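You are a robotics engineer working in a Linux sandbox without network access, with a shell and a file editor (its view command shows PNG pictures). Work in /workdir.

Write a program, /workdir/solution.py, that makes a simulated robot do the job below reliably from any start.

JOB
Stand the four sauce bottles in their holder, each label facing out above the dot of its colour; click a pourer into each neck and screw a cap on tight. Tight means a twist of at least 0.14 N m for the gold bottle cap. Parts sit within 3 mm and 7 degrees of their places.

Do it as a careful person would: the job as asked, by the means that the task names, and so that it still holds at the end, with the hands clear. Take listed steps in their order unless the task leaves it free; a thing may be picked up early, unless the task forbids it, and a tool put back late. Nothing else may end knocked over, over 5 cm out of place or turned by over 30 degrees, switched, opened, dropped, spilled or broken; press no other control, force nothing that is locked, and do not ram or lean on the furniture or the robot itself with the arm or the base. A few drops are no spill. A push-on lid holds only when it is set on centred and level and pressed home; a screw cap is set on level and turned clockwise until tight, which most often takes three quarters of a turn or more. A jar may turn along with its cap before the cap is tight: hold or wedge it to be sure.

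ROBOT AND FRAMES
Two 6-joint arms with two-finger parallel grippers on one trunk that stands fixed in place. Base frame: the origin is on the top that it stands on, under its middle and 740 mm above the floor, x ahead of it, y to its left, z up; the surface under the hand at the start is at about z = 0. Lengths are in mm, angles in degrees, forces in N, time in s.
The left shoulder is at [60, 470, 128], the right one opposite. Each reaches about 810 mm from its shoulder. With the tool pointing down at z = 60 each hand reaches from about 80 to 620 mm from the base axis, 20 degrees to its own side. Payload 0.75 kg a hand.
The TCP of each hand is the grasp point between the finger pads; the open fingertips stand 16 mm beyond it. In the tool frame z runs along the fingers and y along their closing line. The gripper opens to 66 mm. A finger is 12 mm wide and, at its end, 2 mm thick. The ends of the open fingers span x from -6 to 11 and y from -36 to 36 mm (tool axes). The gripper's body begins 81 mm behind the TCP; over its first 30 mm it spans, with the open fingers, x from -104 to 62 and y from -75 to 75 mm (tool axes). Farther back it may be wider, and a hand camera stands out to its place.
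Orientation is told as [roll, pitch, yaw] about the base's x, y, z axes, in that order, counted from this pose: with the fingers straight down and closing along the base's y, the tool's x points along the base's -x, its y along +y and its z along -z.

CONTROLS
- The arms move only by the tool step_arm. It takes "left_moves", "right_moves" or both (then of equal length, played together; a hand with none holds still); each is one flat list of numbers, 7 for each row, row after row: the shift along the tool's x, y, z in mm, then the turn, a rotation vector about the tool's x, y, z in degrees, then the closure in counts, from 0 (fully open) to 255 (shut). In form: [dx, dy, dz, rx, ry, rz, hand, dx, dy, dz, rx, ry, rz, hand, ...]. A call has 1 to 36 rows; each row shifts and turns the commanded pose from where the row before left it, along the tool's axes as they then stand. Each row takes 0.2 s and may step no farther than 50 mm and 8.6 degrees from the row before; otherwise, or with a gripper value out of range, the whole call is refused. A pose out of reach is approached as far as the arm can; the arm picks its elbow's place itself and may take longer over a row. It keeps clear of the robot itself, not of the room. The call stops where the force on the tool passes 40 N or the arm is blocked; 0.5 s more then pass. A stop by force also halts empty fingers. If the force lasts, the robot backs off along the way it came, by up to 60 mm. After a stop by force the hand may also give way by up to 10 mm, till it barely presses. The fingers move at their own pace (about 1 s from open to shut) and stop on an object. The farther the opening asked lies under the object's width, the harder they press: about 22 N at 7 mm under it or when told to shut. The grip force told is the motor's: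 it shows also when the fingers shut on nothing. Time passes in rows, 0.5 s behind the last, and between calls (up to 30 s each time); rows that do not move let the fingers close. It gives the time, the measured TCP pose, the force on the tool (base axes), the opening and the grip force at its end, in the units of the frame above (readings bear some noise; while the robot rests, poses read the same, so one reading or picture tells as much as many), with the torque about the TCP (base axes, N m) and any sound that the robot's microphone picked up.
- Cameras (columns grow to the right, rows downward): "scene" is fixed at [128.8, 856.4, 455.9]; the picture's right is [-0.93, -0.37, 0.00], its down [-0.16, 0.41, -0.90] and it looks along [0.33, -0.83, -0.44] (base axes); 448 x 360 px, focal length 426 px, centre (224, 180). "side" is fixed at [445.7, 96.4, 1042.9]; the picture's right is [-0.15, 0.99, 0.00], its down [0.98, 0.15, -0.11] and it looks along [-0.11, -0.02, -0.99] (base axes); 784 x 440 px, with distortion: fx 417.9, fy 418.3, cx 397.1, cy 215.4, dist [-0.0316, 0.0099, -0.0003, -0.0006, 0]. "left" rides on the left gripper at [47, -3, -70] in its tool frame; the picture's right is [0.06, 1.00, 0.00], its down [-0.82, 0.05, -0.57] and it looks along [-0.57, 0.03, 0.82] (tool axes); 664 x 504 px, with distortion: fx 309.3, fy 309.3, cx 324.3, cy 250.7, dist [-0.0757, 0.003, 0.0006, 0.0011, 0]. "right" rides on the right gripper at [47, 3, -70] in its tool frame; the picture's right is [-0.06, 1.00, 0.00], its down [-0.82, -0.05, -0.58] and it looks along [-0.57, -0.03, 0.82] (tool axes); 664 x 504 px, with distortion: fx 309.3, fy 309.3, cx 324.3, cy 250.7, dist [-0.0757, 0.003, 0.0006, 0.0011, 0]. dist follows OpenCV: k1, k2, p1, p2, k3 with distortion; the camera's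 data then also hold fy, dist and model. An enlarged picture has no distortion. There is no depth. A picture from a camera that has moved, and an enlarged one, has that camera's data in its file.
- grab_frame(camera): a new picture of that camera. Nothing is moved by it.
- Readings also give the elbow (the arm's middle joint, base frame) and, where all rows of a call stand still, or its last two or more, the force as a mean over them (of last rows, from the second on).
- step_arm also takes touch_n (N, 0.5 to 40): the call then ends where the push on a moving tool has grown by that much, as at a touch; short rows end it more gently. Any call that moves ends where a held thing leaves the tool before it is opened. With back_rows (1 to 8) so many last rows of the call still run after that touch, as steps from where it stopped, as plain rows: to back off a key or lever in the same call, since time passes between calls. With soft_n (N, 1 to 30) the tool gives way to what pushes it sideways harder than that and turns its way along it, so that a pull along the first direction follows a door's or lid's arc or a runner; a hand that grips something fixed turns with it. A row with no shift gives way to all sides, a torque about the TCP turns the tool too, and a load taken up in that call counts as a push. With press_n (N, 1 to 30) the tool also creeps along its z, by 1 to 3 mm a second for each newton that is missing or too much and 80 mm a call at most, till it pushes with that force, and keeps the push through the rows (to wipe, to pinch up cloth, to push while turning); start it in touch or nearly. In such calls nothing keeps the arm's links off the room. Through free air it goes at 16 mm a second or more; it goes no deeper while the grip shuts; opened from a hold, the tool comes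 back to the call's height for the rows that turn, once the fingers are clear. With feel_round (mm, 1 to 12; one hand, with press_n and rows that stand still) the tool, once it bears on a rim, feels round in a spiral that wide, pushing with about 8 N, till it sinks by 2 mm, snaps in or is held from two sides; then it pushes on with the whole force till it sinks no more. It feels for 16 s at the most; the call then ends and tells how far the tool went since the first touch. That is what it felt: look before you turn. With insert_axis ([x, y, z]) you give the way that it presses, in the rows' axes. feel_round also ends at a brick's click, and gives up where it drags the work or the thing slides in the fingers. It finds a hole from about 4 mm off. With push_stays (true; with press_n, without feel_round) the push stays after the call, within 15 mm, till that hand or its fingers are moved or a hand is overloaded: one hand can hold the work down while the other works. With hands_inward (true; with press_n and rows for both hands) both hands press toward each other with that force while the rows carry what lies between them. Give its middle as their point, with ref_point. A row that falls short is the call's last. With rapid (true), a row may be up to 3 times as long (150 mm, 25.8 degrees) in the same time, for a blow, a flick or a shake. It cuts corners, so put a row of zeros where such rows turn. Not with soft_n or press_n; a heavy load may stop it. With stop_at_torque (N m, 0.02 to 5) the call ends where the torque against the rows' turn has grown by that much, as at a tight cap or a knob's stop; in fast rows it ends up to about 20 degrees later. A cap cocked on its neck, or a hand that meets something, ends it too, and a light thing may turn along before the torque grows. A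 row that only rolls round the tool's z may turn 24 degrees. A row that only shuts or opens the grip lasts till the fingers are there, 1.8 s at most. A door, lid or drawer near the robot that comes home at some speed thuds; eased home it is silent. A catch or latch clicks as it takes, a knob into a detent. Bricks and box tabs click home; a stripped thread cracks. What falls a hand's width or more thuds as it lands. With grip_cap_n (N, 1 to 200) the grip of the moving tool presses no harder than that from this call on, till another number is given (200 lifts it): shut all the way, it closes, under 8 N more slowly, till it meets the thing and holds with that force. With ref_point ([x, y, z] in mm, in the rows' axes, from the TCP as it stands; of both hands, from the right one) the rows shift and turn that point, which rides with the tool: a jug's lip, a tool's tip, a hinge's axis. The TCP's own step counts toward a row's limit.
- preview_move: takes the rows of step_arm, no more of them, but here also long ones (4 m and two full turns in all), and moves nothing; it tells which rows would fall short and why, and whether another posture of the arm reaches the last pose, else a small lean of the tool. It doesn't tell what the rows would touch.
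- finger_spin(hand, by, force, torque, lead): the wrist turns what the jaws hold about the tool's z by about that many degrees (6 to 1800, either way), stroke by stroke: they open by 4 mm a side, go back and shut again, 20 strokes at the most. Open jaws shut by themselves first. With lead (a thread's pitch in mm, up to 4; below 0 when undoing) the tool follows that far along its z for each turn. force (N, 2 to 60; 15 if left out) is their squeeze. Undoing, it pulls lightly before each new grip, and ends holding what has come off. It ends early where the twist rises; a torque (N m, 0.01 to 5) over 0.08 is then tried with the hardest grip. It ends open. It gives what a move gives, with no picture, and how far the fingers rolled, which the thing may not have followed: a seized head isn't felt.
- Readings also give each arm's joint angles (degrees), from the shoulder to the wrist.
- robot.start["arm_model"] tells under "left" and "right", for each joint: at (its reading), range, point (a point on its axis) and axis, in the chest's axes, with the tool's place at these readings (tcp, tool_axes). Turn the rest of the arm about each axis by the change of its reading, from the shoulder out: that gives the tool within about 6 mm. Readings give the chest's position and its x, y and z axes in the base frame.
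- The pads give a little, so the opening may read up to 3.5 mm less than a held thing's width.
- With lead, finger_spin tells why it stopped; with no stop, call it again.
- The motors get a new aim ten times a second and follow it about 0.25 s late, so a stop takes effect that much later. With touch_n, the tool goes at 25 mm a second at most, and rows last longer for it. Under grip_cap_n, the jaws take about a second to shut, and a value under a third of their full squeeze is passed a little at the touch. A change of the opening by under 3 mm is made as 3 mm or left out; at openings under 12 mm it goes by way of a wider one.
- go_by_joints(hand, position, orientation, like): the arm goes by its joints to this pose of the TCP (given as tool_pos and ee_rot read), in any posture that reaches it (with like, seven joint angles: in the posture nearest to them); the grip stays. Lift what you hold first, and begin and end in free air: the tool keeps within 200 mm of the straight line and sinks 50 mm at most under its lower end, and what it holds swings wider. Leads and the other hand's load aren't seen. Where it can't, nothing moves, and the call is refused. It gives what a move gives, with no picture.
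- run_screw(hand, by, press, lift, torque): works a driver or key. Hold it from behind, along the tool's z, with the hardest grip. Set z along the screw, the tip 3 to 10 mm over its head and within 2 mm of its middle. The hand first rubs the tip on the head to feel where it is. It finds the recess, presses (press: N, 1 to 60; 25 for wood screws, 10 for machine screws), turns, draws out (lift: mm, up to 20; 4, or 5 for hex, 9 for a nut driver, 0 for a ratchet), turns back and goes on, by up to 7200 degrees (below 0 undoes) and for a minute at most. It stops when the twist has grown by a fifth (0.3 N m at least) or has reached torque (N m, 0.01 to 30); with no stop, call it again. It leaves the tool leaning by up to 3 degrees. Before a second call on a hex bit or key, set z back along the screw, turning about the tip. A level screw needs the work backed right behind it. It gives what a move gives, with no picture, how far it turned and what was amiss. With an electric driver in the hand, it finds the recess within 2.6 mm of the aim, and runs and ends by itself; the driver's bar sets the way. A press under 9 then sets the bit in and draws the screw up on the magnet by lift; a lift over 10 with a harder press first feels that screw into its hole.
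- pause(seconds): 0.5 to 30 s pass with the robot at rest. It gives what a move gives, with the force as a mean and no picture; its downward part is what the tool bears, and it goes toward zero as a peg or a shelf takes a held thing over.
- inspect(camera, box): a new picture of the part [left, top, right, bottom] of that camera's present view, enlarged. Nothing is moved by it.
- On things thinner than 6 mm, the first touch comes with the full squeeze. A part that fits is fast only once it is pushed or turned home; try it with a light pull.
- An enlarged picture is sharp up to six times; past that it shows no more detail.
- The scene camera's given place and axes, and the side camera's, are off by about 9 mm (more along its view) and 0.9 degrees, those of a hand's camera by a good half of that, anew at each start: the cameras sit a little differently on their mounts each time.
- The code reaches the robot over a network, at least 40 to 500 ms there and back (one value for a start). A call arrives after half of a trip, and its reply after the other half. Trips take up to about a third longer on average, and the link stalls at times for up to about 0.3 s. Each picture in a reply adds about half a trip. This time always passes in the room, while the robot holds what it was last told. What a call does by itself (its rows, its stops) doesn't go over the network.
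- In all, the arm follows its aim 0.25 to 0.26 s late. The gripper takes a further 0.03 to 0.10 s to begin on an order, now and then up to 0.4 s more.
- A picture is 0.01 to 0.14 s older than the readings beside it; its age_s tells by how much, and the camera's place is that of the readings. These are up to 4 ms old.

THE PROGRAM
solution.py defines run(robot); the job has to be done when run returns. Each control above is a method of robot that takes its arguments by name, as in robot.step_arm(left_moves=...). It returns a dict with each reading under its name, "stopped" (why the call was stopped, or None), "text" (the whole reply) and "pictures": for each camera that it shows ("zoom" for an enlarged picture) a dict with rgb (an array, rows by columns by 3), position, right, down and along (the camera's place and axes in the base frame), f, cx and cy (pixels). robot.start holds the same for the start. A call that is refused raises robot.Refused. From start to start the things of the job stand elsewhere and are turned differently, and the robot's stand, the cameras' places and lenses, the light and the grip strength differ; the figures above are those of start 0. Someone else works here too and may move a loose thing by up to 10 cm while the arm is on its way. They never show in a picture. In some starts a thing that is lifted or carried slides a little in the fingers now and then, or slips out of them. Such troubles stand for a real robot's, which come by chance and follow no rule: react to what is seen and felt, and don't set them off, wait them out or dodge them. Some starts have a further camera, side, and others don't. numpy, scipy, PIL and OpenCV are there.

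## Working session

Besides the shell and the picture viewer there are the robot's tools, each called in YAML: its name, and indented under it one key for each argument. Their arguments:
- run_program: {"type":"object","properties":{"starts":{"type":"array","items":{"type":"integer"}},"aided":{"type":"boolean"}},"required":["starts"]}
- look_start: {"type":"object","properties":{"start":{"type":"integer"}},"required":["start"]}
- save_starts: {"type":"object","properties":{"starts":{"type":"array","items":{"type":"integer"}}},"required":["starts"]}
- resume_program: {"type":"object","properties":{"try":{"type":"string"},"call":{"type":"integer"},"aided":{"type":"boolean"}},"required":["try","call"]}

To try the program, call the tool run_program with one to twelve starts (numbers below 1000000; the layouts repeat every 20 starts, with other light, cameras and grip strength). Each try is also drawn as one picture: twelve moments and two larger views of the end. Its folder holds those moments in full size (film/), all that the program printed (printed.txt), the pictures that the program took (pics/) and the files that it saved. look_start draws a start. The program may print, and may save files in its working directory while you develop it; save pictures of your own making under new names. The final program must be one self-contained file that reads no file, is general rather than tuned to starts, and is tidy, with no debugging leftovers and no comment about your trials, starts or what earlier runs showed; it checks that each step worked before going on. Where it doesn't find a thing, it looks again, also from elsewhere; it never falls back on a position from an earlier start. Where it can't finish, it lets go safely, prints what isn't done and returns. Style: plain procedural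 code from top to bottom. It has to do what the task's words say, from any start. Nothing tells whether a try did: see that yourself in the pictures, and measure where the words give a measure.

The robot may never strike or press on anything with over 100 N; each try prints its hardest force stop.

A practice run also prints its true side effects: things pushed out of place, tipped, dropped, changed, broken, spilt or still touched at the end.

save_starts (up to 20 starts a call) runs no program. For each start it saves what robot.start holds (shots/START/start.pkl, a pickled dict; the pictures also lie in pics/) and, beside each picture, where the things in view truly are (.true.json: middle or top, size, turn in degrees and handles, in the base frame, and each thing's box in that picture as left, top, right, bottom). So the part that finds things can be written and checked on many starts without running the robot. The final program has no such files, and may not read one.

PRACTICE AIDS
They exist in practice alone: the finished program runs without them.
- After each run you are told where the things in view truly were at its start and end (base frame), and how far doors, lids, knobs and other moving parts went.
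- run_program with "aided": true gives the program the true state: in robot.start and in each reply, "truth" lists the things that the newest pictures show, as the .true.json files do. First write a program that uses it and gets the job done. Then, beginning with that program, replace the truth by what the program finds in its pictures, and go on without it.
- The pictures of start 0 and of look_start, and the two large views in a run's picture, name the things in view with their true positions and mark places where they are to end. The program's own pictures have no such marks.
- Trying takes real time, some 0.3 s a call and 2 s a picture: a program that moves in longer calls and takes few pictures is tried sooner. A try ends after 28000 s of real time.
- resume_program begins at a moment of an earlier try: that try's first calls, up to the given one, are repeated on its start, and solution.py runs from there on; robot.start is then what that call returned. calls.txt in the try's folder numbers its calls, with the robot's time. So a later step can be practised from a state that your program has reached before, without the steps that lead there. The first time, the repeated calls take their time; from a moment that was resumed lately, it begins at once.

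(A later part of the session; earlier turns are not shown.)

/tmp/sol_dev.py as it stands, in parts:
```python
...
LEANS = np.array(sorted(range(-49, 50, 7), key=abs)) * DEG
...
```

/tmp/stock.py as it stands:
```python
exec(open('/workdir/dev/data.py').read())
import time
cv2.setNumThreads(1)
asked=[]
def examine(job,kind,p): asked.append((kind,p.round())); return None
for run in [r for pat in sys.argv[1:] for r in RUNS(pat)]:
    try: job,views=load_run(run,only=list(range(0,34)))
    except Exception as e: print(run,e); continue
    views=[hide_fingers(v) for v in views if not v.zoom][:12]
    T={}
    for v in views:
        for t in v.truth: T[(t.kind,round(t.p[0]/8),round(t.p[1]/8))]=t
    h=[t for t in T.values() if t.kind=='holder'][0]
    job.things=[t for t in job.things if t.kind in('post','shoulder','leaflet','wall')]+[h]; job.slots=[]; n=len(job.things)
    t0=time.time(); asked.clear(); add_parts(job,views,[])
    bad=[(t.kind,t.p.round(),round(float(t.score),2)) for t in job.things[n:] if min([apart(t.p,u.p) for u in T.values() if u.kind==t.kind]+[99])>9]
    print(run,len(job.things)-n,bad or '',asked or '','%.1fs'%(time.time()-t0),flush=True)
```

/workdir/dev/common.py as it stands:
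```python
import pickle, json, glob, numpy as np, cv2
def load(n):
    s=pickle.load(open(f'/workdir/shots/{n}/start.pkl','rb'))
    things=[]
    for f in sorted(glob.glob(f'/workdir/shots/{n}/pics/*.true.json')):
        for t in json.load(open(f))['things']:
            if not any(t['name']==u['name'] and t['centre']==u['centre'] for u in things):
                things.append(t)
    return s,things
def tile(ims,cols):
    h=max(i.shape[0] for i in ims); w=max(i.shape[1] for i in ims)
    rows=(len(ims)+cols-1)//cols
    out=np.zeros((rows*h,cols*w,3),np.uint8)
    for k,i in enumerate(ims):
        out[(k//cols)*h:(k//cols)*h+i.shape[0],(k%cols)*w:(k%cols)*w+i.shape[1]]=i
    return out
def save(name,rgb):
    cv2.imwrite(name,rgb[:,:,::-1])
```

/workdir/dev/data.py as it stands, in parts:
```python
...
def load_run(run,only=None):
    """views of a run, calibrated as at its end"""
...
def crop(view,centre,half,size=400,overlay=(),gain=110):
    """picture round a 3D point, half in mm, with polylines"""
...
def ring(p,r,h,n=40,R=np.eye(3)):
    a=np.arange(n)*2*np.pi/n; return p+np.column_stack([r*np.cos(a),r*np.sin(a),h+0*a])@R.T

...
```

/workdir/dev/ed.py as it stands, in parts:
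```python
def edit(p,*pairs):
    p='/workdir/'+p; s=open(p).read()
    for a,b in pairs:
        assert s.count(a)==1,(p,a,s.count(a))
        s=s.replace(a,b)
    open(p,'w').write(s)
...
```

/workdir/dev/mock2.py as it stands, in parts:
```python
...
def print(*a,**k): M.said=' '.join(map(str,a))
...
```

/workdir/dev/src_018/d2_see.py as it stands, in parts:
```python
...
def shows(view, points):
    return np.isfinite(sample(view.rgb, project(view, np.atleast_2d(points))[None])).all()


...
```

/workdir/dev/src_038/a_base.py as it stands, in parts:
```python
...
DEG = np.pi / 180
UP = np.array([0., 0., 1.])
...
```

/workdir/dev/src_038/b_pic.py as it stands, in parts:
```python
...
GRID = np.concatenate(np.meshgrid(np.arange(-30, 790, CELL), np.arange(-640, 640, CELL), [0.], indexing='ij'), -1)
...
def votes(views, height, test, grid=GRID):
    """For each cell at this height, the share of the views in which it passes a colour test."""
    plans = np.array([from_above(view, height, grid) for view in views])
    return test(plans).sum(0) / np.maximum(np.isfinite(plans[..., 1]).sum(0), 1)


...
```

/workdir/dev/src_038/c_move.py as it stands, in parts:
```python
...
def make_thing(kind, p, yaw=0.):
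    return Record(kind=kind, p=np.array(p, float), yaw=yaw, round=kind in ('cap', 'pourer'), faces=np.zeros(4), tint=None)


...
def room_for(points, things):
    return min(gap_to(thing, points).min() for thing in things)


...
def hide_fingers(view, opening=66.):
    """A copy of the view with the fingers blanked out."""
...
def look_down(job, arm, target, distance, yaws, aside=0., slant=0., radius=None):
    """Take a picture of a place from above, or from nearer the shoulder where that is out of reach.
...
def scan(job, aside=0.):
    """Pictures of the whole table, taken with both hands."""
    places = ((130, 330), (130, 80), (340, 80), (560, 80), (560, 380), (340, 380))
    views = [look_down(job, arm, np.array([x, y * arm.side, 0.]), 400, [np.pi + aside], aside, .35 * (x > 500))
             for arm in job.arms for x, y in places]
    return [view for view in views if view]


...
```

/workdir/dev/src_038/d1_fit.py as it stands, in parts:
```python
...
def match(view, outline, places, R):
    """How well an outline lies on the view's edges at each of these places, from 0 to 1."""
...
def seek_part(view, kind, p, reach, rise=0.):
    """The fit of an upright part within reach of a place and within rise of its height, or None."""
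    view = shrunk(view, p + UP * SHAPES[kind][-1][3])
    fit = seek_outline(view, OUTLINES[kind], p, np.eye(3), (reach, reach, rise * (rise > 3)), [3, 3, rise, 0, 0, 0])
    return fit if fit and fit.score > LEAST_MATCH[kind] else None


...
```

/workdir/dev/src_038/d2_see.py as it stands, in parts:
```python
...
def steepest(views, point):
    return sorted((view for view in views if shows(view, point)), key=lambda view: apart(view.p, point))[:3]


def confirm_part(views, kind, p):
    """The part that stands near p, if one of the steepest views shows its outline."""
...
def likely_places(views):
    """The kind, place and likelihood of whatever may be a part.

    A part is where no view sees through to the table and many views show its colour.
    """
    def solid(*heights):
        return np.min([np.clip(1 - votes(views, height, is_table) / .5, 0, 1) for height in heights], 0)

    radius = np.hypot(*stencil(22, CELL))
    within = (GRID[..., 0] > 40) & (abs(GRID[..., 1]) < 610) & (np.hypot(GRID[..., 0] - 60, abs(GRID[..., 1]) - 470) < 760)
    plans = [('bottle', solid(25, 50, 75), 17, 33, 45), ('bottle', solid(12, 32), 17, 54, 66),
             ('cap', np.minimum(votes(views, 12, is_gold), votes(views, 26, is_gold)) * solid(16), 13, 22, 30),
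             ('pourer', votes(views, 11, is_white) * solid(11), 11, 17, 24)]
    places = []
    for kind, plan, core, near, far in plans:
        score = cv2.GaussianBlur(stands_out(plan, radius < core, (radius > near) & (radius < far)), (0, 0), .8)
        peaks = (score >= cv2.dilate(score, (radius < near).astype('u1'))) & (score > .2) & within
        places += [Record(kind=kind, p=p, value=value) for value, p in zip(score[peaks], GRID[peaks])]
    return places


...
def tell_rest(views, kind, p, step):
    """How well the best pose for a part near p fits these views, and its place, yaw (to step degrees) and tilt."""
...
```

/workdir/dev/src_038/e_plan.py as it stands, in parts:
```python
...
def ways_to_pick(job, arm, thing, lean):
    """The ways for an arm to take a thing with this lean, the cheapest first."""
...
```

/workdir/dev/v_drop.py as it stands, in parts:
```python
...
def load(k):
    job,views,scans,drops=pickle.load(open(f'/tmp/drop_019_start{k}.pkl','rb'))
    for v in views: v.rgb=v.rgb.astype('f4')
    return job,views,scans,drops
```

```bash
cd /workdir && python3 - <<'E'
exec(open('/workdir/dev/ed.py').read())
edit('src/d2_see.py',("within = (GRID[..., 0] > 40) & (abs(GRID[..., 1]) < 610)","within = (GRID[..., 0] > -22) & (abs(GRID[..., 1]) < 610)"))
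E
cat > /tmp/t258.py <<'E'
exec(open('/workdir/dev/data.py').read())
job,views=load_run('038_start258',only=list(range(259,312)))
job=pickle.load(open('/workdir/runs/038_start258/ck_257.pkl','rb'))
views=[hide_fingers(v) for v in views if not v.zoom]
print([(v.n,v.p.round()) for v in views][:12])
for vs in (views[:12],views[12:]):
    for pl in likely_places(vs):
        if pl.p[0]<60:
            part=confirm_part(vs,pl.kind,pl.p); print(pl.kind,pl.p,round(pl.value,2),part and (part.p,part.score), round(tell_rest(steepest(vs,pl.p+20*UP),pl.kind,pl.p,24)[0],2), room_for(pl.p[None]+5*UP,job.things))
print(job.shift)
job.things=[t for t in job.things if not (t.kind=='pourer' and t.p[2]<50)]
for p in ([7,137,0],[0,100,0],[-10,150,0],[-10,250,0],[20,70,0],[60,10,0],[0,330,0]):
  for kind in ('pourer','cap','bottle'):
    th=make_thing(kind,np.array(p)+job.shift); job.things.append(th)
    print(p,kind,[(round(l/DEG),a.name,round(w.cost,1)) for l in LEANS for a in job.arms for w in ways_to_pick(job,a,th,l)[:1]]); job.things.pop()
save('view/a.png',tile([crop(v,np.array([7,137,10.]),130) for v in views[:12] if shows(v,np.array([7,137,10.]))][:4],4))
E
python3 /tmp/t258.py
```

```text
[(262, array([129., 332., 401.])), (264, array([131.,  78., 398.])), (266, array([295., 144., 391.])), (268, array([431., 181., 363.])), (270, array([430., 403., 377.])), (272, array([339., 380., 401.])), (276, array([ 129., -332.,  401.])), (278, array([129., -82., 402.])), (280, array([ 295., -143.,  394.])), (282, array([ 407., -200.,  353.])), (284, array([ 429., -404.,  379.])), (286, array([ 338., -381.,  402.]))]
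bottle [-18. 608.   0.] 0.68 None 0.0 83.51813776347487
bottle [ -15. -559.    0.] 0.35 None 0.0 41.387284528852206
bottle [ -15. -556.    0.] 0.35 None 0.0 39.109596441316015
bottle [ -15. -553.    0.] 0.35 None 0.0 36.8659912573969
bottle [ -15. -550.    0.] 0.35 None 0.0 34.65856099730654
bottle [ -15. -547.    0.] 0.35 None 0.0 32.48953437428223
bottle [ -15. -544.    0.] 0.35 None 0.0 30.3612832116238
bottle [ -15. -541.    0.] 0.35 None 0.0 28.27632836231156
bottle [ -15. -538.    0.] 0.35 None 0.0 26.237344888138978
bottle [ -15. -535.    0.] 0.35 None 0.0 24.247166206396045
bottle [ -15. -532.    0.] 0.35 None 0.0 22.308786859152647
bottle [ -15. -529.    0.] 0.35 None 0.0 20.42536350467836
bottle [ -15. -526.    0.] 0.35 None 0.0 18.60021367496978
bottle [ -15. -523.    0.] 0.35 None 0.0 16.836811791350854
bottle [ -15. -520.    0.] 0.35 None 0.0 15.13878188659973
bottle [ -15. -517.    0.] 0.35 None 0.0 13.509886453435243
bottle [ -15. -514.    0.] 0.35 None 0.0 11.95401083331349
bottle [ -15. -511.    0.] 0.35 None 0.0 10.475142585432408
bottle [ -15. -508.    0.] 0.35 None 0.0 9.077345343439575
bottle [ -15. -505.    0.] 0.35 None 0.0 7.764726786234249
bottle [ -15. -502.    0.] 0.35 None 0.0 6.541400527584756
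bottle [ -15. -499.    0.] 0.35 None 0.0 5.411441971898498
bottle [ -15. -496.    0.] 0.35 None 0.0 4.378838489864535
bottle [ -15. -493.    0.] 0.35 None 0.0 3.447434629820748
bottle [ -15. -490.    0.] 0.35 None 0.0 2.620873481300123
bottle [ -15. -487.    0.] 0.35 None 0.0 1.9025357189215129
bottle [ -15. -484.    0.] 0.35 None 0.0 1.2954782408499028
bottle [ -15. -481.    0.] 0.35 None 0.0 0.8023746329889008
bottle [ -15. -478.    0.] 0.35 None 0.0 0.4254598925323023
bottle [ -15. -415.    0.] 0.45 None 0.42 18.005376188691372
bottle [ -15. -250.    0.] 0.7 None 0.0 157.43278598338918
bottle [-15. 275.   0.] 0.7 None 0.0 125.03108785276663
bottle [-15. 401.   0.] 0.42 None 0.38 26.911726508778173
bottle [-15. 470.   0.] 0.35 None 0.31 0.0
bottle [-15. 473.   0.] 0.35 None 0.29 0.05997601918082296
bottle [-15. 476.   0.] 0.35 None 0.27 0.2396172239067198
bottle [-15. 479.   0.] 0.35 None 0.27 0.5380698720850319
bottle [-15. 482.   0.] 0.35 None 0.0 0.9539334070329772
bottle [-15. 485.   0.] 0.35 None 0.0 1.4852927038917727
bottle [-15. 488.   0.] 0.35 None 0.0 2.129760793094647
bottle [-15. 491.   0.] 0.35 None 0.0 2.8845299144830108
bottle [-15. 494.   0.] 0.35 None 0.0 3.746428490440124
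bottle [-15. 497.   0.] 0.35 None 0.0 4.711981533518539
bottle [-15. 500.   0.] 0.35 None 0.0 5.777472107017559
bottle [-15. 503.   0.] 0.35 None 0.0 6.939001702485982
bottle [-15. 506.   0.] 0.35 None 0.0 8.192547743172284
bottle [-15. 509.   0.] 0.35 None 0.0 9.534016821632221
bottle [-15. 512.   0.] 0.35 None 0.0 10.959292691366414
bottle [ 30. 383.   0.] 0.4 None 0.4 17.027169901067808
bottle [  33. -391.    0.] 0.38 None 0.36 8.486525858967212
bottle [ 33. -10.   0.] 0.49 None 0.46 -15.518120700866668
bottle [ 54. 560.   0.] 0.45 None 0.4 15.199778270237445
bottle [ -15. -205.    0.] 0.8 None 0.0 155.54804791094466
bottle [-15. 245.   0.] 0.8 None 0.0 106.62729365299434
bottle [ -12. -424.    0.] 0.52 None 0.4 10.440037453175307
bottle [-12. 413.   0.] 0.5 None 0.39 16.83136719008381
bottle [-12. 608.   0.] 0.69 None 0.4 80.65346125287417
bottle [ 3. -1.  0.] 0.73 None 0.0 -46.83772233983162
pourer [ 15. 137.   0.] 0.39 None 0.42 70.55245304299147
pourer [36. -4.  0.] 0.3 None 0.31 -13.77845944745033
bottle [ -15. -553.    0.] 0.35 None 0.0 36.8659912573969
bottle [ -15. -550.    0.] 0.35 None 0.0 34.65856099730654
bottle [ -15. -547.    0.] 0.35 None 0.0 32.48953437428223
bottle [ -15. -544.    0.] 0.35 None 0.0 30.3612832116238
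bottle [ -15. -541.    0.] 0.35 None 0.0 28.27632836231156
bottle [ -15. -538.    0.] 0.35 None 0.0 26.237344888138978
bottle [ -15. -535.    0.] 0.35 None 0.0 24.247166206396045
bottle [ -15. -532.    0.] 0.35 None 0.0 22.308786859152647
bottle [ -15. -529.    0.] 0.35 None 0.0 20.42536350467836
bottle [ -15. -526.    0.] 0.35 None 0.0 18.60021367496978
bottle [ -15. -523.    0.] 0.35 None 0.0 16.836811791350854
bottle [ -15. -520.    0.] 0.35 None 0.0 15.13878188659973
bottle [ -15. -517.    0.] 0.35 None 0.0 13.509886453435243
bottle [ -15. -514.    0.] 0.35 None 0.0 11.95401083331349
bottle [ -15. -511.    0.] 0.35 None 0.0 10.475142585432408
bottle [ -15. -508.    0.] 0.35 None 0.0 9.077345343439575
bottle [ -15. -505.    0.] 0.35 None 0.0 7.764726786234249
bottle [ -15. -502.    0.] 0.35 None 0.0 6.541400527584756
bottle [ -15. -499.    0.] 0.35 None 0.0 5.411441971898498
bottle [ -15. -496.    0.] 0.35 None 0.0 4.378838489864535
bottle [ -15. -493.    0.] 0.35 None 0.0 3.447434629820748
bottle [ -15. -490.    0.] 0.35 None 0.0 2.620873481300123
bottle [ -15. -487.    0.] 0.35 None 0.0 1.9025357189215129
bottle [ -15. -484.    0.] 0.35 None 0.0 1.2954782408499028
bottle [ -15. -481.    0.] 0.35 None 0.0 0.8023746329889008
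bottle [ -15. -478.    0.] 0.35 None 0.0 0.4254598925323023
bottle [ -15. -475.    0.] 0.35 None 0.0 0.16648189186453521
bottle [ -15. -472.    0.] 0.35 None 0.0 0.026661927610774683
bottle [ -15. -469.    0.] 0.35 None 0.0 0.006666370396700927
bottle [ -15. -466.    0.] 0.35 None 0.0 0.10659092250159574
bottle [ -15. -463.    0.] 0.35 None 0.0 0.32595834106592747
bottle [ -15. -460.    0.] 0.35 None 0.0 0.6637297521077841
bottle [ -15. -457.    0.] 0.35 None 0.0 1.118328935940255
bottle [ -15. -454.    0.] 0.35 None 0.0 1.687678280151374
bottle [ -15. -451.    0.] 0.35 None 0.0 2.3692445355387974
bottle [ -15. -448.    0.] 0.35 None 0.0 3.1600921186765305
bottle [ -15. -445.    0.] 0.35 None 0.0 4.05694150420949
bottle [ -15. -442.    0.] 0.35 None 0.0 5.05623023850174
bottle [ -15. -439.    0.] 0.35 None 0.0 6.154174261093928
bottle [ -15. -436.    0.] 0.35 None 0.0 7.346827504160714
bottle [ -15. -433.    0.] 0.35 None 0.0 8.630138108220294
bottle [ -15. -430.    0.] 0.35 None 0.0 10.0
bottle [ -15. -427.    0.] 0.35 None 0.0 11.452298986203942
bottle [ -15. -424.    0.] 0.35 None 0.0 12.982952894296517
bottle [ -15. -421.    0.] 0.35 None 0.0 14.587945617700157
bottle [ -15. -418.    0.] 0.35 None 0.0 16.2633551870629
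bottle [ -15. -415.    0.] 0.35 None 0.0 18.005376188691372
bottle [ -15. -412.    0.] 0.35 None 0.0 19.810336989170125
bottle [ -15. -409.    0.] 0.35 None 0.0 21.674712308855618
bottle [ -15. -406.    0.] 0.35 None 0.0 23.595131725658746
bottle [ -15. -403.    0.] 0.35 None 0.0 25.568384694197007
bottle [ -15. -400.    0.] 0.35 None 0.0 27.591422643415953
bottle [ -15. -397.    0.] 0.35 None 0.0 29.661358676447534
bottle [ -15. -394.    0.] 0.35 None 0.0 31.77546534667971
bottle [ -15. -391.    0.] 0.35 None 0.0 33.93117092916977
bottle [ -15. -388.    0.] 0.35 None 0.0 36.12605455067681
bottle [ -15. -385.    0.] 0.35 None 0.0 38.35784048754634
bottle [ -15. -382.    0.] 0.35 None 0.0 40.62439189029277
bottle [ -15. -379.    0.] 0.35 None 0.0 42.923704148063464
bottle [ -15. -376.    0.] 0.35 None 0.0 45.25389806571761
bottle [ -15. -373.    0.] 0.35 None 0.0 47.61321299109652
bottle [ -15. -370.    0.] 0.35 None 0.0 50.0
bottle [ -15. -367.    0.] 0.35 None 0.0 52.41271522104849
bottle [ -15. -364.    0.] 0.35 None 0.0 54.84991336154215
bottle [ -15. -361.    0.] 0.35 None 0.0 57.31024147812596
bottle [ -15. -358.    0.] 0.35 None 0.0 59.792433022035766
bottle [ -15. -355.    0.] 0.35 None 0.0 62.2953021774598
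bottle [ -15. -352.    0.] 0.35 None 0.0 64.8177385026664
bottle [ -15. -349.    0.] 0.35 None 0.0 67.35870187663275
bottle [ -15. -346.    0.] 0.35 None 0.0 69.91721774861674
bottle [ -15. -343.    0.] 0.35 None 0.0 72.49237268414933
bottle [ -15. -340.    0.] 0.35 None 0.0 75.08331019803634
bottle [ -15. -337.    0.] 0.35 None 0.0 77.68922686293229
bottle [ -15. -334.    0.] 0.35 None 0.0 80.30936868070773
bottle [ -15. -331.    0.] 0.35 None 0.0 82.94302770302968
bottle [ -15. -328.    0.] 0.35 None 0.0 85.58953888718904
bottle [ -15. -325.    0.] 0.35 None 0.0 88.24827717314508
bottle [ -15. -322.    0.] 0.35 None 0.0 90.91865476793137
bottle [ -15. -319.    0.] 0.35 None 0.0 93.60011862392031
bottle [ -15. -316.    0.] 0.35 None 0.0 96.29214809792072
bottle [ -15. -313.    0.] 0.35 None 0.0 98.99425277864785
bottle [ -15. -310.    0.] 0.35 None 0.0 101.70597047072292
bottle [ -15. -307.    0.] 0.35 None 0.0 104.42686532400882
bottle [ -15. -304.    0.] 0.35 None 0.0 107.15652609774924
bottle [ -15. -301.    0.] 0.35 None 0.0 109.89456454963732
bottle [ -15. -298.    0.] 0.35 None 0.0 112.6406139405859
bottle [ -15. -295.    0.] 0.35 None 0.0 115.3943276465977
bottle [ -15. -292.    0.] 0.35 None 0.0 118.1553778697347
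bottle [ -15. -289.    0.] 0.35 None 0.0 120.92345444075858
bottle [ -15. -286.    0.] 0.35 None 0.0 123.69826370655582
bottle [ -15. -283.    0.] 0.35 None 0.0 126.47952749597167
bottle [ -15. -280.    0.] 0.35 None 0.0 129.26698215815497
bottle [ -15. -277.    0.] 0.35 None 0.0 132.06037766796427
bottle [ -15. -274.    0.] 0.35 None 0.0 134.85947679340097
bottle [ -15. -271.    0.] 0.35 None 0.0 137.66405432042342
bottle [ -15. -268.    0.] 0.35 None 0.0 140.4738963308549
bottle [ -15. -265.    0.] 0.35 None 0.0 143.28879952943075
bottle [ -15. -262.    0.] 0.35 None 0.0 146.10857061633772
bottle [ -15. -259.    0.] 0.35 None 0.0 148.93302570188257
bottle [ -15. -256.    0.] 0.35 None 0.0 151.76198976018887
bottle [ -15. -253.    0.] 0.35 None 0.0 154.5952961190625
bottle [ -15. -250.    0.] 0.35 None 0.0 157.43278598338918
bottle [ -15. -247.    0.] 0.35 None 0.0 160.27430798963155
bottle [ -15. -244.    0.] 0.35 None 0.0 163.1197177891827
bottle [ -15. -241.    0.] 0.35 None 0.0 165.96887765850593
bottle [ -15. -238.    0.] 0.35 None 0.0 168.82165613415063
bottle [ -15. -235.    0.] 0.35 None 0.0 171.6779276708802
bottle [ -15. -232.    0.] 0.35 None 0.0 174.5375723212839
bottle [ -15. -229.    0.] 0.35 None 0.0 177.40047543536838
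bottle [ -15. -226.    0.] 0.35 None 0.0 176.497240601293
bottle [ -15. -223.    0.] 0.35 None 0.0 173.503914954526
bottle [ -15. -220.    0.] 0.35 None 0.0 170.51077071199947
bottle [ -15. -217.    0.] 0.35 None 0.0 167.51781536232843
bottle [ -15. -214.    0.] 0.35 None 0.0 164.5250568115529
bottle [ -15. -211.    0.] 0.35 None 0.0 161.53250341259616
bottle [ -15. -208.    0.] 0.35 None 0.0 158.54016399725018
bottle [ -15. -205.    0.] 0.35 None 0.0 155.54804791094466
bottle [ -15. -202.    0.] 0.35 None 0.0 152.5561650505854
bottle [ -15. -199.    0.] 0.35 None 0.0 149.56452590578317
bottle [ -15. -196.    0.] 0.35 None 0.0 146.57314160383152
bottle [ -15. -193.    0.] 0.35 None 0.0 143.58202395883765
bottle [-15. -94.   0.] 0.66 None 0.0 45.189285111298105
bottle [-15. -28.   0.] 0.44 None 0.51 -18.23523965146282
bottle [-15.  32.   0.] 0.66 None 0.48 -14.658805905855417
bottle [-15. 422.   0.] 0.45 None 0.35 14.044932477934978
bottle [-15. 491.   0.] 0.35 None 0.18 2.8845299144830108
bottle [-15. 494.   0.] 0.35 None 0.17 3.746428490440124
bottle [-15. 497.   0.] 0.35 None 0.17 4.711981533518539
bottle [-15. 500.   0.] 0.35 None 0.17 5.777472107017559
bottle [-15. 503.   0.] 0.35 None 0.16 6.939001702485982
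bottle [-15. 506.   0.] 0.35 None 0.16 8.192547743172284
bottle [-15. 509.   0.] 0.35 None 0.16 9.534016821632221
bottle [-15. 512.   0.] 0.35 None 0.16 10.959292691366414
bottle [-15. 515.   0.] 0.35 None 0.16 12.464278422679513
bottle [-15. 518.   0.] 0.35 None 0.16 14.044932477934978
bottle [-15. 521.   0.] 0.35 None 0.13 15.697298746985851
bottle [ 33. -37.   0.] 0.63 None 0.54 -0.4217789750378387
bottle [ 36. 380.   0.] 0.41 None 0.4 18.14504817756014
bottle [  45. -190.    0.] 0.34 None 0.0 145.25624189766637
bottle [ 54. 566.   0.] 0.44 None 0.27 21.18731725128839
bottle [ -15. -517.    0.] 0.4 None 0.0 13.509886453435243
bottle [ -15. -514.    0.] 0.4 None 0.0 11.95401083331349
bottle [ -15. -511.    0.] 0.4 None 0.0 10.475142585432408
bottle [ -15. -508.    0.] 0.4 None 0.0 9.077345343439575
bottle [ -15. -505.    0.] 0.4 None 0.0 7.764726786234249
bottle [ -15. -502.    0.] 0.4 None 0.0 6.541400527584756
bottle [ -15. -499.    0.] 0.4 None 0.0 5.411441971898498
bottle [ -15. -496.    0.] 0.4 None 0.0 4.378838489864535
bottle [ -15. -493.    0.] 0.4 None 0.0 3.447434629820748
bottle [ -15. -490.    0.] 0.4 None 0.0 2.620873481300123
bottle [ -15. -487.    0.] 0.4 None 0.0 1.9025357189215129
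bottle [ -15. -484.    0.] 0.4 None 0.0 1.2954782408499028
bottle [ -15. -481.    0.] 0.4 None 0.0 0.8023746329889008
bottle [ -15. -478.    0.] 0.4 None 0.0 0.4254598925323023
bottle [ -15. -475.    0.] 0.4 None 0.0 0.16648189186453521
bottle [ -15. -472.    0.] 0.4 None 0.0 0.026661927610774683
bottle [ -15. -469.    0.] 0.4 None 0.0 0.006666370396700927
bottle [ -15. -466.    0.] 0.4 None 0.0 0.10659092250159574
bottle [ -15. -463.    0.] 0.4 None 0.0 0.32595834106592747
bottle [ -15. -460.    0.] 0.4 None 0.0 0.6637297521077841
bottle [ -15. -457.    0.] 0.4 None 0.0 1.118328935940255
bottle [ -15. -454.    0.] 0.4 None 0.0 1.687678280151374
bottle [ -15. -451.    0.] 0.4 None 0.0 2.3692445355387974
bottle [ -15. -448.    0.] 0.4 None 0.0 3.1600921186765305
bottle [ -15. -445.    0.] 0.4 None 0.0 4.05694150420949
bottle [ -15. -442.    0.] 0.4 None 0.0 5.05623023850174
bottle [ -15. -439.    0.] 0.4 None 0.0 6.154174261093928
bottle [ -15. -436.    0.] 0.4 None 0.0 7.346827504160714
bottle [ -15. -433.    0.] 0.4 None 0.0 8.630138108220294
bottle [ -15. -430.    0.] 0.4 None 0.0 10.0
bottle [ -15. -427.    0.] 0.4 None 0.0 11.452298986203942
bottle [ -15. -424.    0.] 0.4 None 0.0 12.982952894296517
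bottle [ -15. -421.    0.] 0.4 None 0.0 14.587945617700157
bottle [ -15. -418.    0.] 0.4 None 0.0 16.2633551870629
bottle [ -15. -415.    0.] 0.4 None 0.0 18.005376188691372
bottle [ -15. -412.    0.] 0.4 None 0.0 19.810336989170125
bottle [ -15. -409.    0.] 0.4 None 0.0 21.674712308855618
bottle [ -15. -406.    0.] 0.4 None 0.0 23.595131725658746
bottle [ -15. -403.    0.] 0.4 None 0.0 25.568384694197007
bottle [ -15. -400.    0.] 0.4 None 0.0 27.591422643415953
bottle [ -15. -397.    0.] 0.4 None 0.0 29.661358676447534
bottle [ -15. -394.    0.] 0.4 None 0.0 31.77546534667971
bottle [ -15. -391.    0.] 0.4 None 0.0 33.93117092916977
bottle [ -15. -388.    0.] 0.4 None 0.0 36.12605455067681
bottle [ -15. -385.    0.] 0.4 None 0.0 38.35784048754634
bottle [ -15. -382.    0.] 0.4 None 0.0 40.62439189029277
bottle [ -15. -379.    0.] 0.4 None 0.0 42.923704148063464
bottle [ -15. -376.    0.] 0.4 None 0.0 45.25389806571761
bottle [ -15. -373.    0.] 0.4 None 0.0 47.61321299109652
bottle [ -15. -370.    0.] 0.4 None 0.0 50.0
bottle [ -15. -367.    0.] 0.4 None 0.0 52.41271522104849
bottle [ -15. -364.    0.] 0.4 None 0.0 54.84991336154215
bottle [ -15. -361.    0.] 0.4 None 0.0 57.31024147812596
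bottle [ -15. -358.    0.] 0.4 None 0.0 59.792433022035766
bottle [ -15. -355.    0.] 0.4 None 0.0 62.2953021774598
bottle [ -15. -352.    0.] 0.4 None 0.0 64.8177385026664
bottle [ -15. -349.    0.] 0.4 None 0.0 67.35870187663275
bottle [ -15. -346.    0.] 0.4 None 0.0 69.91721774861674
bottle [ -15. -343.    0.] 0.4 None 0.0 72.49237268414933
bottle [ -15. -340.    0.] 0.4 None 0.0 75.08331019803634
bottle [ -15. -337.    0.] 0.4 None 0.0 77.68922686293229
bottle [ -15. -334.    0.] 0.4 None 0.0 80.30936868070773
bottle [ -15. -331.    0.] 0.4 None 0.0 82.94302770302968
bottle [ -15. -328.    0.] 0.4 None 0.0 85.58953888718904
bottle [ -15. -325.    0.] 0.4 None 0.0 88.24827717314508
bottle [ -15. -322.    0.] 0.4 None 0.0 90.91865476793137
bottle [ -15. -319.    0.] 0.4 None 0.0 93.60011862392031
bottle [ -15. -316.    0.] 0.4 None 0.0 96.29214809792072
bottle [ -15. -313.    0.] 0.4 None 0.0 98.99425277864785
bottle [ -15. -310.    0.] 0.4 None 0.0 101.70597047072292
bottle [ -15. -307.    0.] 0.4 None 0.0 104.42686532400882
bottle [ -15. -304.    0.] 0.4 None 0.0 107.15652609774924
bottle [ -15. -301.    0.] 0.4 None 0.0 109.89456454963732
bottle [ -15. -298.    0.] 0.4 None 0.0 112.6406139405859
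bottle [ -15. -295.    0.] 0.4 None 0.0 115.3943276465977
bottle [ -15. -292.    0.] 0.4 None 0.0 118.1553778697347
bottle [ -15. -289.    0.] 0.4 None 0.0 120.92345444075858
bottle [ -15. -286.    0.] 0.4 None 0.0 123.69826370655582
bottle [ -15. -283.    0.] 0.4 None 0.0 126.47952749597167
bottle [ -15. -280.    0.] 0.4 None 0.0 129.26698215815497
bottle [ -15. -277.    0.] 0.4 None 0.0 132.06037766796427
bottle [ -15. -274.    0.] 0.4 None 0.0 134.85947679340097
bottle [ -12. -115.    0.] 0.77 None 0.0 65.62439189029277
bottle [-12. 422.   0.] 0.52 None 0.34 11.53323061113575
bottle [9. 2. 0.] 0.89 None 0.52 -40.78045554270712
pourer [-15. -31.   0.] 0.34 None 0.32 -15.561649284554875
pourer [  9. 137.   0.] 0.9 (array([  8.76, 135.85,  -0.  ]), np.float32(1.0)) 0.89 75.71068531722945
pourer [27. 17.  0.] 0.39 None 0.31 -18.093887732912364
[-0.63  4.25  0.  ]
[7, 137, 0] pourer [(49, 'left', np.float64(7.0))]
[7, 137, 0] cap [(49, 'left', np.float64(7.8))]
[7, 137, 0] bottle [(-49, 'left', np.float64(5.4)), (49, 'left', np.float64(7.2))]
[0, 100, 0] pourer []
[0, 100, 0] cap []
[0, 100, 0] bottle []
[-10, 150, 0] pourer []
[-10, 150, 0] cap []
[-10, 150, 0] bottle []
[-10, 250, 0] pourer [(-42, 'left', np.float64(10.6)), (42, 'left', np.float64(7.2)), (49, 'left', np.float64(6.0))]
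[-10, 250, 0] cap [(-42, 'left', np.float64(12.7)), (42, 'left', np.float64(6.9)), (49, 'left', np.float64(6.9))]
[-10, 250, 0] bottle [(-42, 'left', np.float64(4.7)), (42, 'left', np.float64(7.2)), (-49, 'left', np.float64(3.4)), (49, 'left', np.float64(4.3))]
[20, 70, 0] pourer [(49, 'left', np.float64(17.8))]
[20, 70, 0] cap []
[20, 70, 0] bottle []
[60, 10, 0] pourer [(-42, 'left', np.float64(13.6)), (-42, 'right', np.float64(15.7)), (49, 'left', np.float64(19.5)), (49, 'right', np.float64(25.1))]
[60, 10, 0] cap [(-42, 'left', np.float64(14.4)), (-42, 'right', np.float64(16.7)), (49, 'left', np.float64(19.7))]
[60, 10, 0] bottle [(-42, 'left', np.float64(18.9)), (-42, 'right', np.float64(16.9)), (-49, 'left', np.float64(16.4)), (-49, 'right', np.float64(16.0)), (49, 'left', np.float64(17.3)), (49, 'right', np.float64(16.6))]
[0, 330, 0] pourer []
[0, 330, 0] cap []
[0, 330, 0] bottle []Traceback (most recent call last):
  File "/tmp/t258.py", line 16, in <module>
    save('view/a.png',tile([crop(v,np.array([7,137,10.]),130) for v in views[:12] if shows(v,np.array([7,137,10.]))][:4],4))
                      ~~~~^^^^^^^^^^^^^^^^^^^^^^^^^^^^^^^^^^^^^^^^^^^^^^^^^^^^^^^^^^^^^^^^^^^^^^^^^^^^^^^^^^^^^^^^^^^^^^^^^
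  File "/workdir/dev/common.py", line 11, in tile
    h=max(i.shape[0] for i in ims); w=max(i.shape[1] for i in ims)
ValueError: max() iterable argument is empty
```

```bash
cd /workdir && python3 - <<'E'
exec(open('/workdir/dev/ed.py').read())
edit('src/d2_see.py',("within = (GRID[..., 0] > -22) & (abs(GRID[..., 1]) < 610)","within = (GRID[..., 0] > -10) & (abs(GRID[..., 1]) < 610)"),
("""        return np.min([np.clip(1 - votes(views, height, is_table) / .5, 0, 1) for height in heights], 0)
""","""        return np.min([np.clip(votes(views, height, is_anything) - 2 * votes(views, height, is_table), 0, 1)
                       for height in heights], 0)
"""))
E
cat > /tmp/t258.py <<'E'
exec(open('/workdir/dev/data.py').read())
import time
job,views=load_run('038_start258',only=list(range(259,312)))
job=pickle.load(open('/workdir/runs/038_start258/ck_257.pkl','rb'))
views=[hide_fingers(v) for v in views if not v.zoom]
for vs in (views[:12],views[12:]):
    for x in (-10,10,30,60): print(x,''.join(str(min(9,sum(shows(v,np.array([x,y,10.])) for v in vs))) for y in range(-400,401,25)))
    t=time.time(); P=likely_places(vs); print(len(P),time.time()-t)
    print([(pl.kind[0],int(pl.p[0]),int(pl.p[1]),round(float(pl.value),2)) for pl in P if pl.p[0]<60][:14])
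E
python3 /tmp/t258.py
```

```text
-10 111100000000000000000000000001111
10 111112111110000110100001111221111
30 222223333333333444433333333332222
60 222223333333334444443333333333222
78 3.1744039058685303
[('b', 12, 392, 0.67), ('b', 18, -391, 0.62), ('b', 27, 569, 0.67), ('b', 36, 488, 0.35), ('b', 39, -463, 0.35), ('b', 39, -10, 0.61), ('b', -9, -424, 0.64), ('b', -3, 416, 0.61), ('b', 18, 599, 0.76), ('b', 30, -7, 0.97), ('p', 15, 137, 0.39), ('p', 36, -4, 0.3)]
-10 000000000000011111111222222233344
10 000000000000111111122222223334444
30 000000000001111112222222233344444
60 000000000111111222222223344444444
84 2.6393682956695557
[('b', 30, -37, 0.74), ('b', 36, 380, 0.41), ('b', 54, 566, 0.44), ('b', 9, -1, 0.91), ('p', 9, 137, 0.9), ('p', 27, 17, 0.39)]
```

```bash
cd /workdir && python3 - <<'E'
exec(open('/workdir/dev/ed.py').read())
edit('src/c_move.py',("""    views = [look_down(job, arm, np.array([x, y * arm.side, 0.]), 400, [np.pi + aside], aside, .35 * (x > 500))
             for arm in job.arms for x, y in places]
""","""    views = [look_down(job, arm, np.array([x, y * arm.side, 0.]), 400, [np.pi + aside * arm.side], aside * arm.side, .35 * (x > 500))
             for arm in job.arms for x, y in places]
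"""))
E
./mk.sh --ck runs/038_start258/ck_257.pkl; (python3 /tmp/stock.py '038*' '035*' > /tmp/stock1.txt 2>&1 &)
```

```text
(no output)
```

resume_program:
  try: "runs/038_start258"
  call: 257
  aided: true

```text
start 258: the program ran to its end; ended at 2054 s after 772 calls; force stops 0; side effects: none; picture: runs/040_start258/film.png
truly, at the start (base frame, mm): oak bottle holder middle [361.0, 199.0, 16.0], turned -84.0 degrees; chocolate sauce bottle middle [353.0, -279.0, 52.0], turned -123.0 degrees; raspberry sauce bottle middle [480.0, 151.0, 52.0], turned -83.0 degrees; lemon sauce bottle middle [481.0, -273.0, 52.0], turned -114.0 degrees; blueberry sauce bottle middle [470.0, 338.0, 52.0], turned 28.0 degrees; white pourer middle [259.0, 166.0, 12.0], turned -166.0 degrees; white pourer middle [85.0, 181.0, 12.0], turned -41.0 degrees; white pourer middle [273.0, 393.0, 12.0], turned 122.0 degrees; white pourer middle [448.0, 252.0, 12.0], turned 46.0 degrees; gold bottle cap middle [411.0, -35.0, 16.0], turned -55.0 degrees; gold bottle cap middle [406.0, -122.0, 16.0], turned 146.0 degrees; gold bottle cap middle [468.0, 63.0, 16.0], turned 38.0 degrees; gold bottle cap middle [173.0, 19.0, 16.0], turned -35.0 degrees; bottling leaflet middle [656.0, 21.0, 133.0], turned -90.0 degrees
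truly, at the end (base frame, mm): oak bottle holder middle [361.0, 199.0, 16.0], turned -84.0 degrees; chocolate sauce bottle middle [350.0, 309.0, 62.0], turned -86.0 degrees; raspberry sauce bottle middle [358.0, 236.0, 62.0], turned -85.0 degrees; lemon sauce bottle middle [365.0, 162.0, 62.0], turned -87.0 degrees; blueberry sauce bottle middle [372.0, 89.0, 62.0], turned -85.0 degrees; white pourer middle [358.0, 236.0, 117.0], turned 92.0 degrees; white pourer middle [-9.0, 140.0, 12.0], turned -44.0 degrees; white pourer middle [350.0, 309.0, 117.0], turned -81.0 degrees; gold bottle cap middle [365.0, 162.0, 116.0], turned 150.0 degrees; gold bottle cap middle [406.0, -122.0, 16.0], turned 146.0 degrees; gold bottle cap middle [350.0, 309.0, 116.0], turned -145.0 degrees; gold bottle cap middle [358.0, 236.0, 116.0], turned -151.0 degrees
Not done: the pourer at the blue dot, the cap at the blue dot - troubles: a pourer is not where it was; the fingers missed a pourer; the fingers missed a pourer; the fingers missed a pourer; the fingers missed a pourer; the fingers missed a pourer; the fingers missed a pourer; no way was found to fetch a pourer; no way was found to fetch a pourer
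troubles: ['a pourer is not where it was', 'the fingers missed a pourer', 'the fingers missed a pourer', 'the fingers missed a pourer', 'the fingers missed a pourer', 'the fingers missed a pourer', 'the fingers missed a pourer', 'no way was found to fetch a pourer', 'no way was found to fetch a pourer']
```

```bash
cd /workdir; cut -c1-170 runs/040_start258/say.txt | sed -n 1,45p; cat /tmp/stock1.txt | cut -c1-120 | tr '\n' ';'
```

```text
324 EXAMINE pourer [  9. 134.   0.] -> [pourer [  8.94 138.46  -0.  ] 0 yaw 0] 0.94 err [ 2.6 -2.8 -0. ] tilt 0
324 stock h(361,204) l(564,29) w(989,0) w(0,918) w(0,-875) b(364,167) b(354,241) p(364,167) b(373,94) p(346,314) p(355,241) b(347,315) c(471,68) c(411,-118) c(415,-31) c(
324 == done [2 2 2 1] clock 656.60
324 == done [2 2 2 1] clock 656.60
324 == done [2 2 2 1] clock 656.60
324 PICK pourer left [  8.94 138.46  -0.  ] lean 49 cost 7
326   locate pourer [ 13.21 136.96  -0.  ] 0.84 err [ 6.8 -4.3 -0. ] tilt 0
328   locate pourer [ 15.53 137.8   -0.5 ] 0.79 err [ 9.2 -3.4 -0.5] tilt 0
329   trim [-0.64  0.43  0.6 ] 0
330 TROUBLE the fingers missed a pourer 0.79 [29 0.52]
330 == done [2 2 2 1] clock 675.90
330   let go at [  1.11 133.24   8.11] [0.80 0.10 5.90]
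369 EXAMINE pourer [ 12. 137.   0.] -> [pourer [  8.23 139.61  -0.  ] 0 yaw 0] 0.93 err [ 1.9 -2.6 -0. ] tilt 0
369 stock h(361,203) l(564,29) w(989,0) w(0,918) w(0,-875) b(365,167) b(355,240) p(364,167) b(374,93) p(346,314) p(355,240) b(348,314) c(470,68) c(411,-118) c(415,-31) c(
369 PICK pourer left [  8.23 139.61  -0.  ] lean 49 cost 11
371   locate pourer [ 12.15 138.9   -0.  ] 0.84 err [ 5.8 -3.3 -0. ] tilt 0
373   locate pourer [ 14.75 139.35  -0.56] 0.80 err [ 8.4 -2.9 -0.6] tilt 0
374   trim [-0.47 -0.31  0.43] 0
375 TROUBLE the fingers missed a pourer 0.80 [27 0.48]
375 == done [2 2 2 1] clock 763.40
375   let go at [ -0.27 135.51   7.95] [0.10 2.40 4.60]
442 EXAMINE pourer [  3. 137.   0.] -> [pourer [  4.32 140.75  -0.  ] 0 yaw 0] 0.95 err [ 3.  -2.5 -0. ] tilt 0
442 stock h(361,203) l(564,29) w(989,0) w(0,918) w(0,-875) b(365,166) b(355,240) p(364,166) b(374,93) p(346,313) p(355,240) b(348,314) c(470,68) c(411,-118) c(415,-30) c(
442 PICK pourer left [  4.32 140.75  -0.  ] lean 49 cost 15
444   locate pourer [  8.35 138.8   -0.  ] 0.85 err [ 7.  -4.4 -0. ] tilt 0
446   locate pourer [ 10.   139.47  -0.58] 0.80 err [ 8.6 -3.8 -0.6] tilt 0
447   trim [-0.28 -0.03 -0.76] 0
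448 TROUBLE the fingers missed a pourer 0.80 [26 0.46]
448 == done [2 2 2 1] clock 901.80
448   let go at [ -5.38 135.81   9.09] [0.30 2.50 3.70]
516 EXAMINE pourer [  0. 137.   0.] -> [pourer [ -0.13 141.05  -0.  ] 0 yaw 0] 0.93 err [ 2.5 -2.2 -0. ] tilt 0
516 stock h(361,202) l(564,29) w(989,0) w(0,918) w(0,-875) b(364,166) b(354,239) p(364,166) b(373,92) p(346,313) p(355,239) b(347,313) c(471,69) c(415,-31) c(411,-118) c(
516 PICK pourer left [ -0.13 141.05  -0.  ] lean 49 cost 20
518   locate pourer [  4.1  138.62  -0.  ] 0.85 err [ 6.7 -4.6 -0. ] tilt 0
520   locate pourer [  6.57 139.28  -0.28] 0.80 err [ 9.2 -4.  -0.3] tilt 0
521   trim [-0.4   0.05  0.15] 0
522 TROUBLE the fingers missed a pourer 0.80 [23 0.41]
522 == done [2 2 2 1] clock 1040.30
522   let go at [ -8.34 134.39   8.77] [-0.20 0.70 5.60]
590 EXAMINE pourer [  0. 137.   0.] -> [pourer [  0.36 141.82  -0.  ] 0 yaw 0] 0.93 err [ 3.  -2.4 -0. ] tilt 0
590 stock h(361,202) l(564,29) w(989,0) w(0,918) w(0,-875) b(365,166) b(355,240) p(364,166) b(374,92) p(346,313) p(355,239) b(347,313) c(471,68) c(411,-118) c(415,-31) c(
590 PICK pourer left [  0.36 141.82  -0.  ] lean 49 cost 24
592   locate pourer [  4.55 140.18  -0.  ] 0.84 err [ 7.2 -4.1 -0. ] tilt 0
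594   locate pourer [  6.51 141.    -0.41] 0.79 err [ 9.1 -3.2 -0.4] tilt 0
595   trim [-0.52 -0.19 -0.12] 0
038_start252 11   9.9s;038_start253 12   5.0s;038_start254 12   5.9s;038_start255 12   5.2s;038_start256 12   5.2s;038_start257 12   6.5s;038_start258 12   5.5s;038_start259 12   5.6s;038_start260 12   7.0s;038_start261 12   5.5s;038_start262 12 [('bottle', array([ 550., -314.,    0.]), 0.86)]  5.5s;038_start268 11  [('cap', array([ 210., -217.,    0.]))] 5.7s;035_start220 12   5.8s;035_start221 12   5.6s;035_start242 12 [('bottle', array([ 551., -317.,    0.]), 0.99)]  5.6s;035_start243 12   5.5s;035_start244 12   5.7s;035_start245 12   7.4s;035_start246 12   5.5s;035_start247 12   5.2s;035_start248 12   5.6s;035_start249 12   5.3s;035_start250 12   5.2s;035_start251 12   5.8s;
```

```bash
cd /workdir && python3 - <<'E'
import pickle
C=pickle.load(open('runs/040_start258/calls.pkl','rb'))
for c in C:
    if 326<=c[0]<=331 and 'left_tool_pos' in c[3]: print(c[0],c[1],c[3]['left_tool_pos'],c[3]['left_ee_rot'],c[3]['left_grip_width'],c[3]['left_force'],c[3]['left_joint angles'])
E
cat > /tmp/v.py <<'E'
exec(open('/workdir/dev/data.py').read())
job,views=load_run('040_start258',only=[326,327,328,329,371,373,372,374])
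print([(v.n,v.p.round()) for v in views])
save('view/a.png',tile([cv2.imread(v.file)[:,:,::-1] for v in views[:2]],2))
E
python3 /tmp/v.py
```

```text
327 step_arm [38.4, 143.8, 42.2] [3.0, -46.4, -169.5] 34.1 [2.1, -1.8, 5.1] [67.8, 11.8, 0.0, 128.1, 54.2, 62.2, -136.7]
329 step_arm [19.9, 140.2, 24.0] [3.0, -46.3, -170.1] 34.1 [2.3, -2.3, 4.9] [71.3, 14.6, 0.0, 129.0, 57.6, 58.6, -139.0]
330 step_arm [19.7, 140.2, 23.8] [2.9, -46.3, -169.9] 0.0 [0.8, 0.1, 5.9] [71.3, 14.6, 0.0, 129.0, 57.7, 58.6, -139.0]
331 step_arm [40.7, 152.0, 36.2] [-0.3, -46.5, -167.6] 16.1 [-0.7, 0.2, -8.5] [67.0, 12.8, 0.0, 128.3, 52.7, 63.4, -136.2]
[(326, array([182., 190., 118.])), (328, array([126., 172.,  64.])), (371, array([180., 192., 120.])), (373, array([124., 174.,  65.]))]
```

View /workdir/view/a.png

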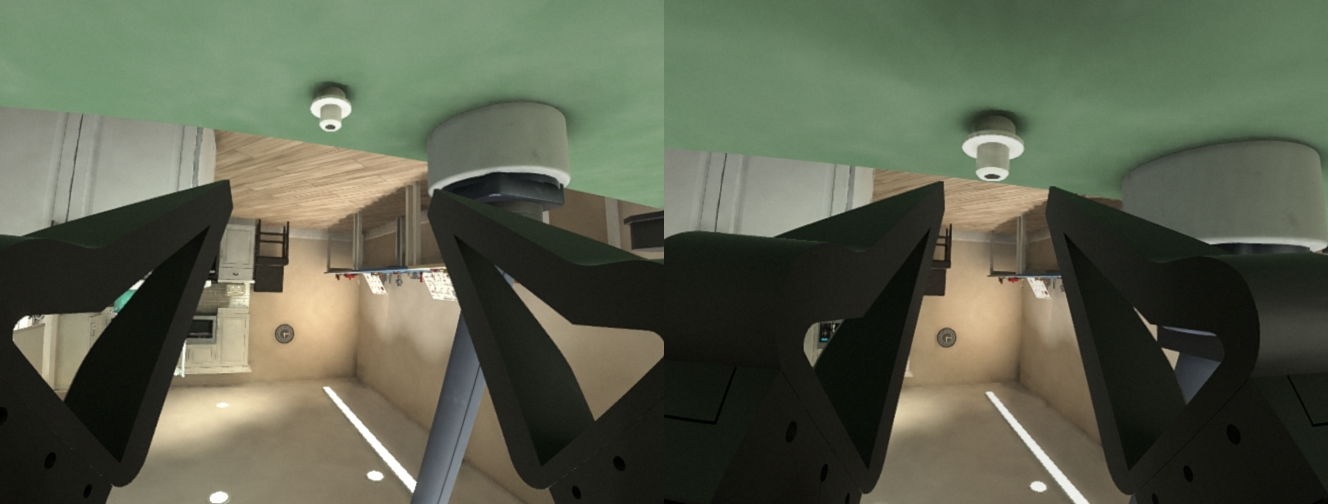

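```bash
cd /workdir && python3 - <<'E'
import glob,re,collections
S=collections.defaultdict(list)
for f in sorted(glob.glob('runs/0[2-4]*/say.txt')):
    L=open(f).read().split('\n')
    for i,l in enumerate(L):
        m=re.match(r'\d+ PICK (\w+( \w+)?) (left|right) .* lean (-?\d+)',l)
        if m:
            res='?'
            for k in L[i+1:i+7]:
                if 'closed' in k: res='%.0f'%float(k.split()[2]); break
                if 'TROUBLE' in k: res='MISS' if 'missed' in k else 'T'; break
            S[m[1],int(m[4])].append(res)
for k in sorted(S): print(k,dict(collections.Counter(S[k])))
E
```

```text
('bottle', 0) {'43': 409, '42': 189, 'T': 5}
('bottle', 7) {'43': 21, '42': 7}
('bottle', 14) {'43': 24, '42': 6}
('bottle', 42) {'43': 4, 'T': 2, '42': 1}
('cap', 0) {'31': 246, '32': 321, 'T': 9}
('cap', 7) {'31': 17, '32': 14}
('cap', 14) {'31': 15, '32': 21, 'T': 1}
('cap', 21) {'32': 21, '31': 5, 'T': 1}
('cap', 28) {'32': 2}
('fallen bottle', 7) {'MISS': 1}
('fallen bottle', 14) {'MISS': 3, '43': 1}
('fallen bottle', 21) {'MISS': 2, '42': 1, '51': 1}
('fallen bottle', 28) {'52': 1}
('fallen bottle', 35) {'43': 1}
('fallen bottle', 42) {'43': 3, 'T': 1, '42': 1, '51': 2}
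('fallen cap', 14) {'32': 1}
('fallen cap', 21) {'31': 1}
('fallen cap', 35) {'32': 2}
('fallen pourer', 0) {'23': 1}
('fallen pourer', 14) {'24': 1}
('fallen pourer', 21) {'24': 5, '23': 1}
('fallen pourer', 28) {'24': 1}
('fallen pourer', 35) {'24': 1}
('filled holder', 0) {'43': 23, '42': 2}
('filled holder', 7) {'43': 1}
('full holder', 0) {'43': 9, '42': 1}
('full holder', 7) {'42': 1, '43': 2}
('holder', 0) {'29': 66, 'T': 3}
('pourer', 0) {'12': 540, '?': 1, 'T': 20, 'MISS': 4}
('pourer', 7) {'12': 19, 'MISS': 3, 'T': 1}
('pourer', 14) {'12': 41, 'T': 1}
('pourer', 21) {'12': 22, 'MISS': 1, 'T': 2}
('pourer', 28) {'MISS': 1, '12': 2}
('pourer', 35) {'T': 1, '12': 2}
('pourer', 49) {'MISS': 6}
```

```bash
cd /workdir && cat > /tmp/v.py <<'E'
exec(open('/workdir/dev/data.py').read())
job,views=load_run('040_start258',only=[326,328,371,373,446,520])
ims=[]
for v,p in zip(views,([13,137,0],[15.5,137.8,0],[12,139,0],[14.7,139.3,0],[10,139.5,0],[6.6,139.3,0])):
    v=hide_fingers(v,v.width); p=np.array(p,float)
    for rise in (0,2.5,6):
        f=seek_part(v,'pourer',p,10,rise); print(v.n,rise,f.p,round(float(f.score),2),f.count,end=' | ')
    print()
    f=seek_part(v,'pourer',p,6,2.5)
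    if v.n in (326,328): ims.append(crop(v,f.p+10*UP,24,500,[(ring(f.p,13,10.6),(255,0,0)),(ring(f.p,3.3,23,20),(0,0,255)),(ring(f.p,9.2,0,30),(255,255,0))]))
save('view/a.png',tile(ims,2))
E
python3 /tmp/v.py
```

```text
326 0 [ 13.2  136.95  -0.  ] 0.84 19 | 326 2.5 [  7.48 135.19  -3.35] 0.84 42 | 326 6 [  7.08 135.08  -3.6 ] 0.84 43 | 
328 0 [ 16.48 137.95  -0.  ] 0.78 24 | 328 2.5 [ 16.06 137.87  -0.21] 0.78 27 | 328 6 [  5.65 134.43  -4.11] 0.87 50 | 
371 0 [ 12.16 138.93  -0.  ] 0.84 25 | 371 2.5 [  6.81 136.99  -3.25] 0.83 40 | 371 6 [  6.26 136.82  -3.61] 0.83 41 | 
373 0 [ 15.83 139.41   0.  ] 0.78 24 | 373 2.5 [ 15.29 139.05  -0.36] 0.79 29 | 373 6 [  5.11 136.    -4.2 ] 0.89 50 | 
446 0 [ 11.08 139.6    0.  ] 0.78 28 | 446 2.5 [ 10.87 139.52  -0.13] 0.79 29 | 446 6 [  0.92 136.35  -3.84] 0.88 50 | 
520 0 [  7.01 139.42  -0.  ] 0.8 27 | 520 2.5 [  6.98 139.4   -0.01] 0.8 27 | 520 6 [ -3.39 136.3   -4.05] 0.89 50 | 
```

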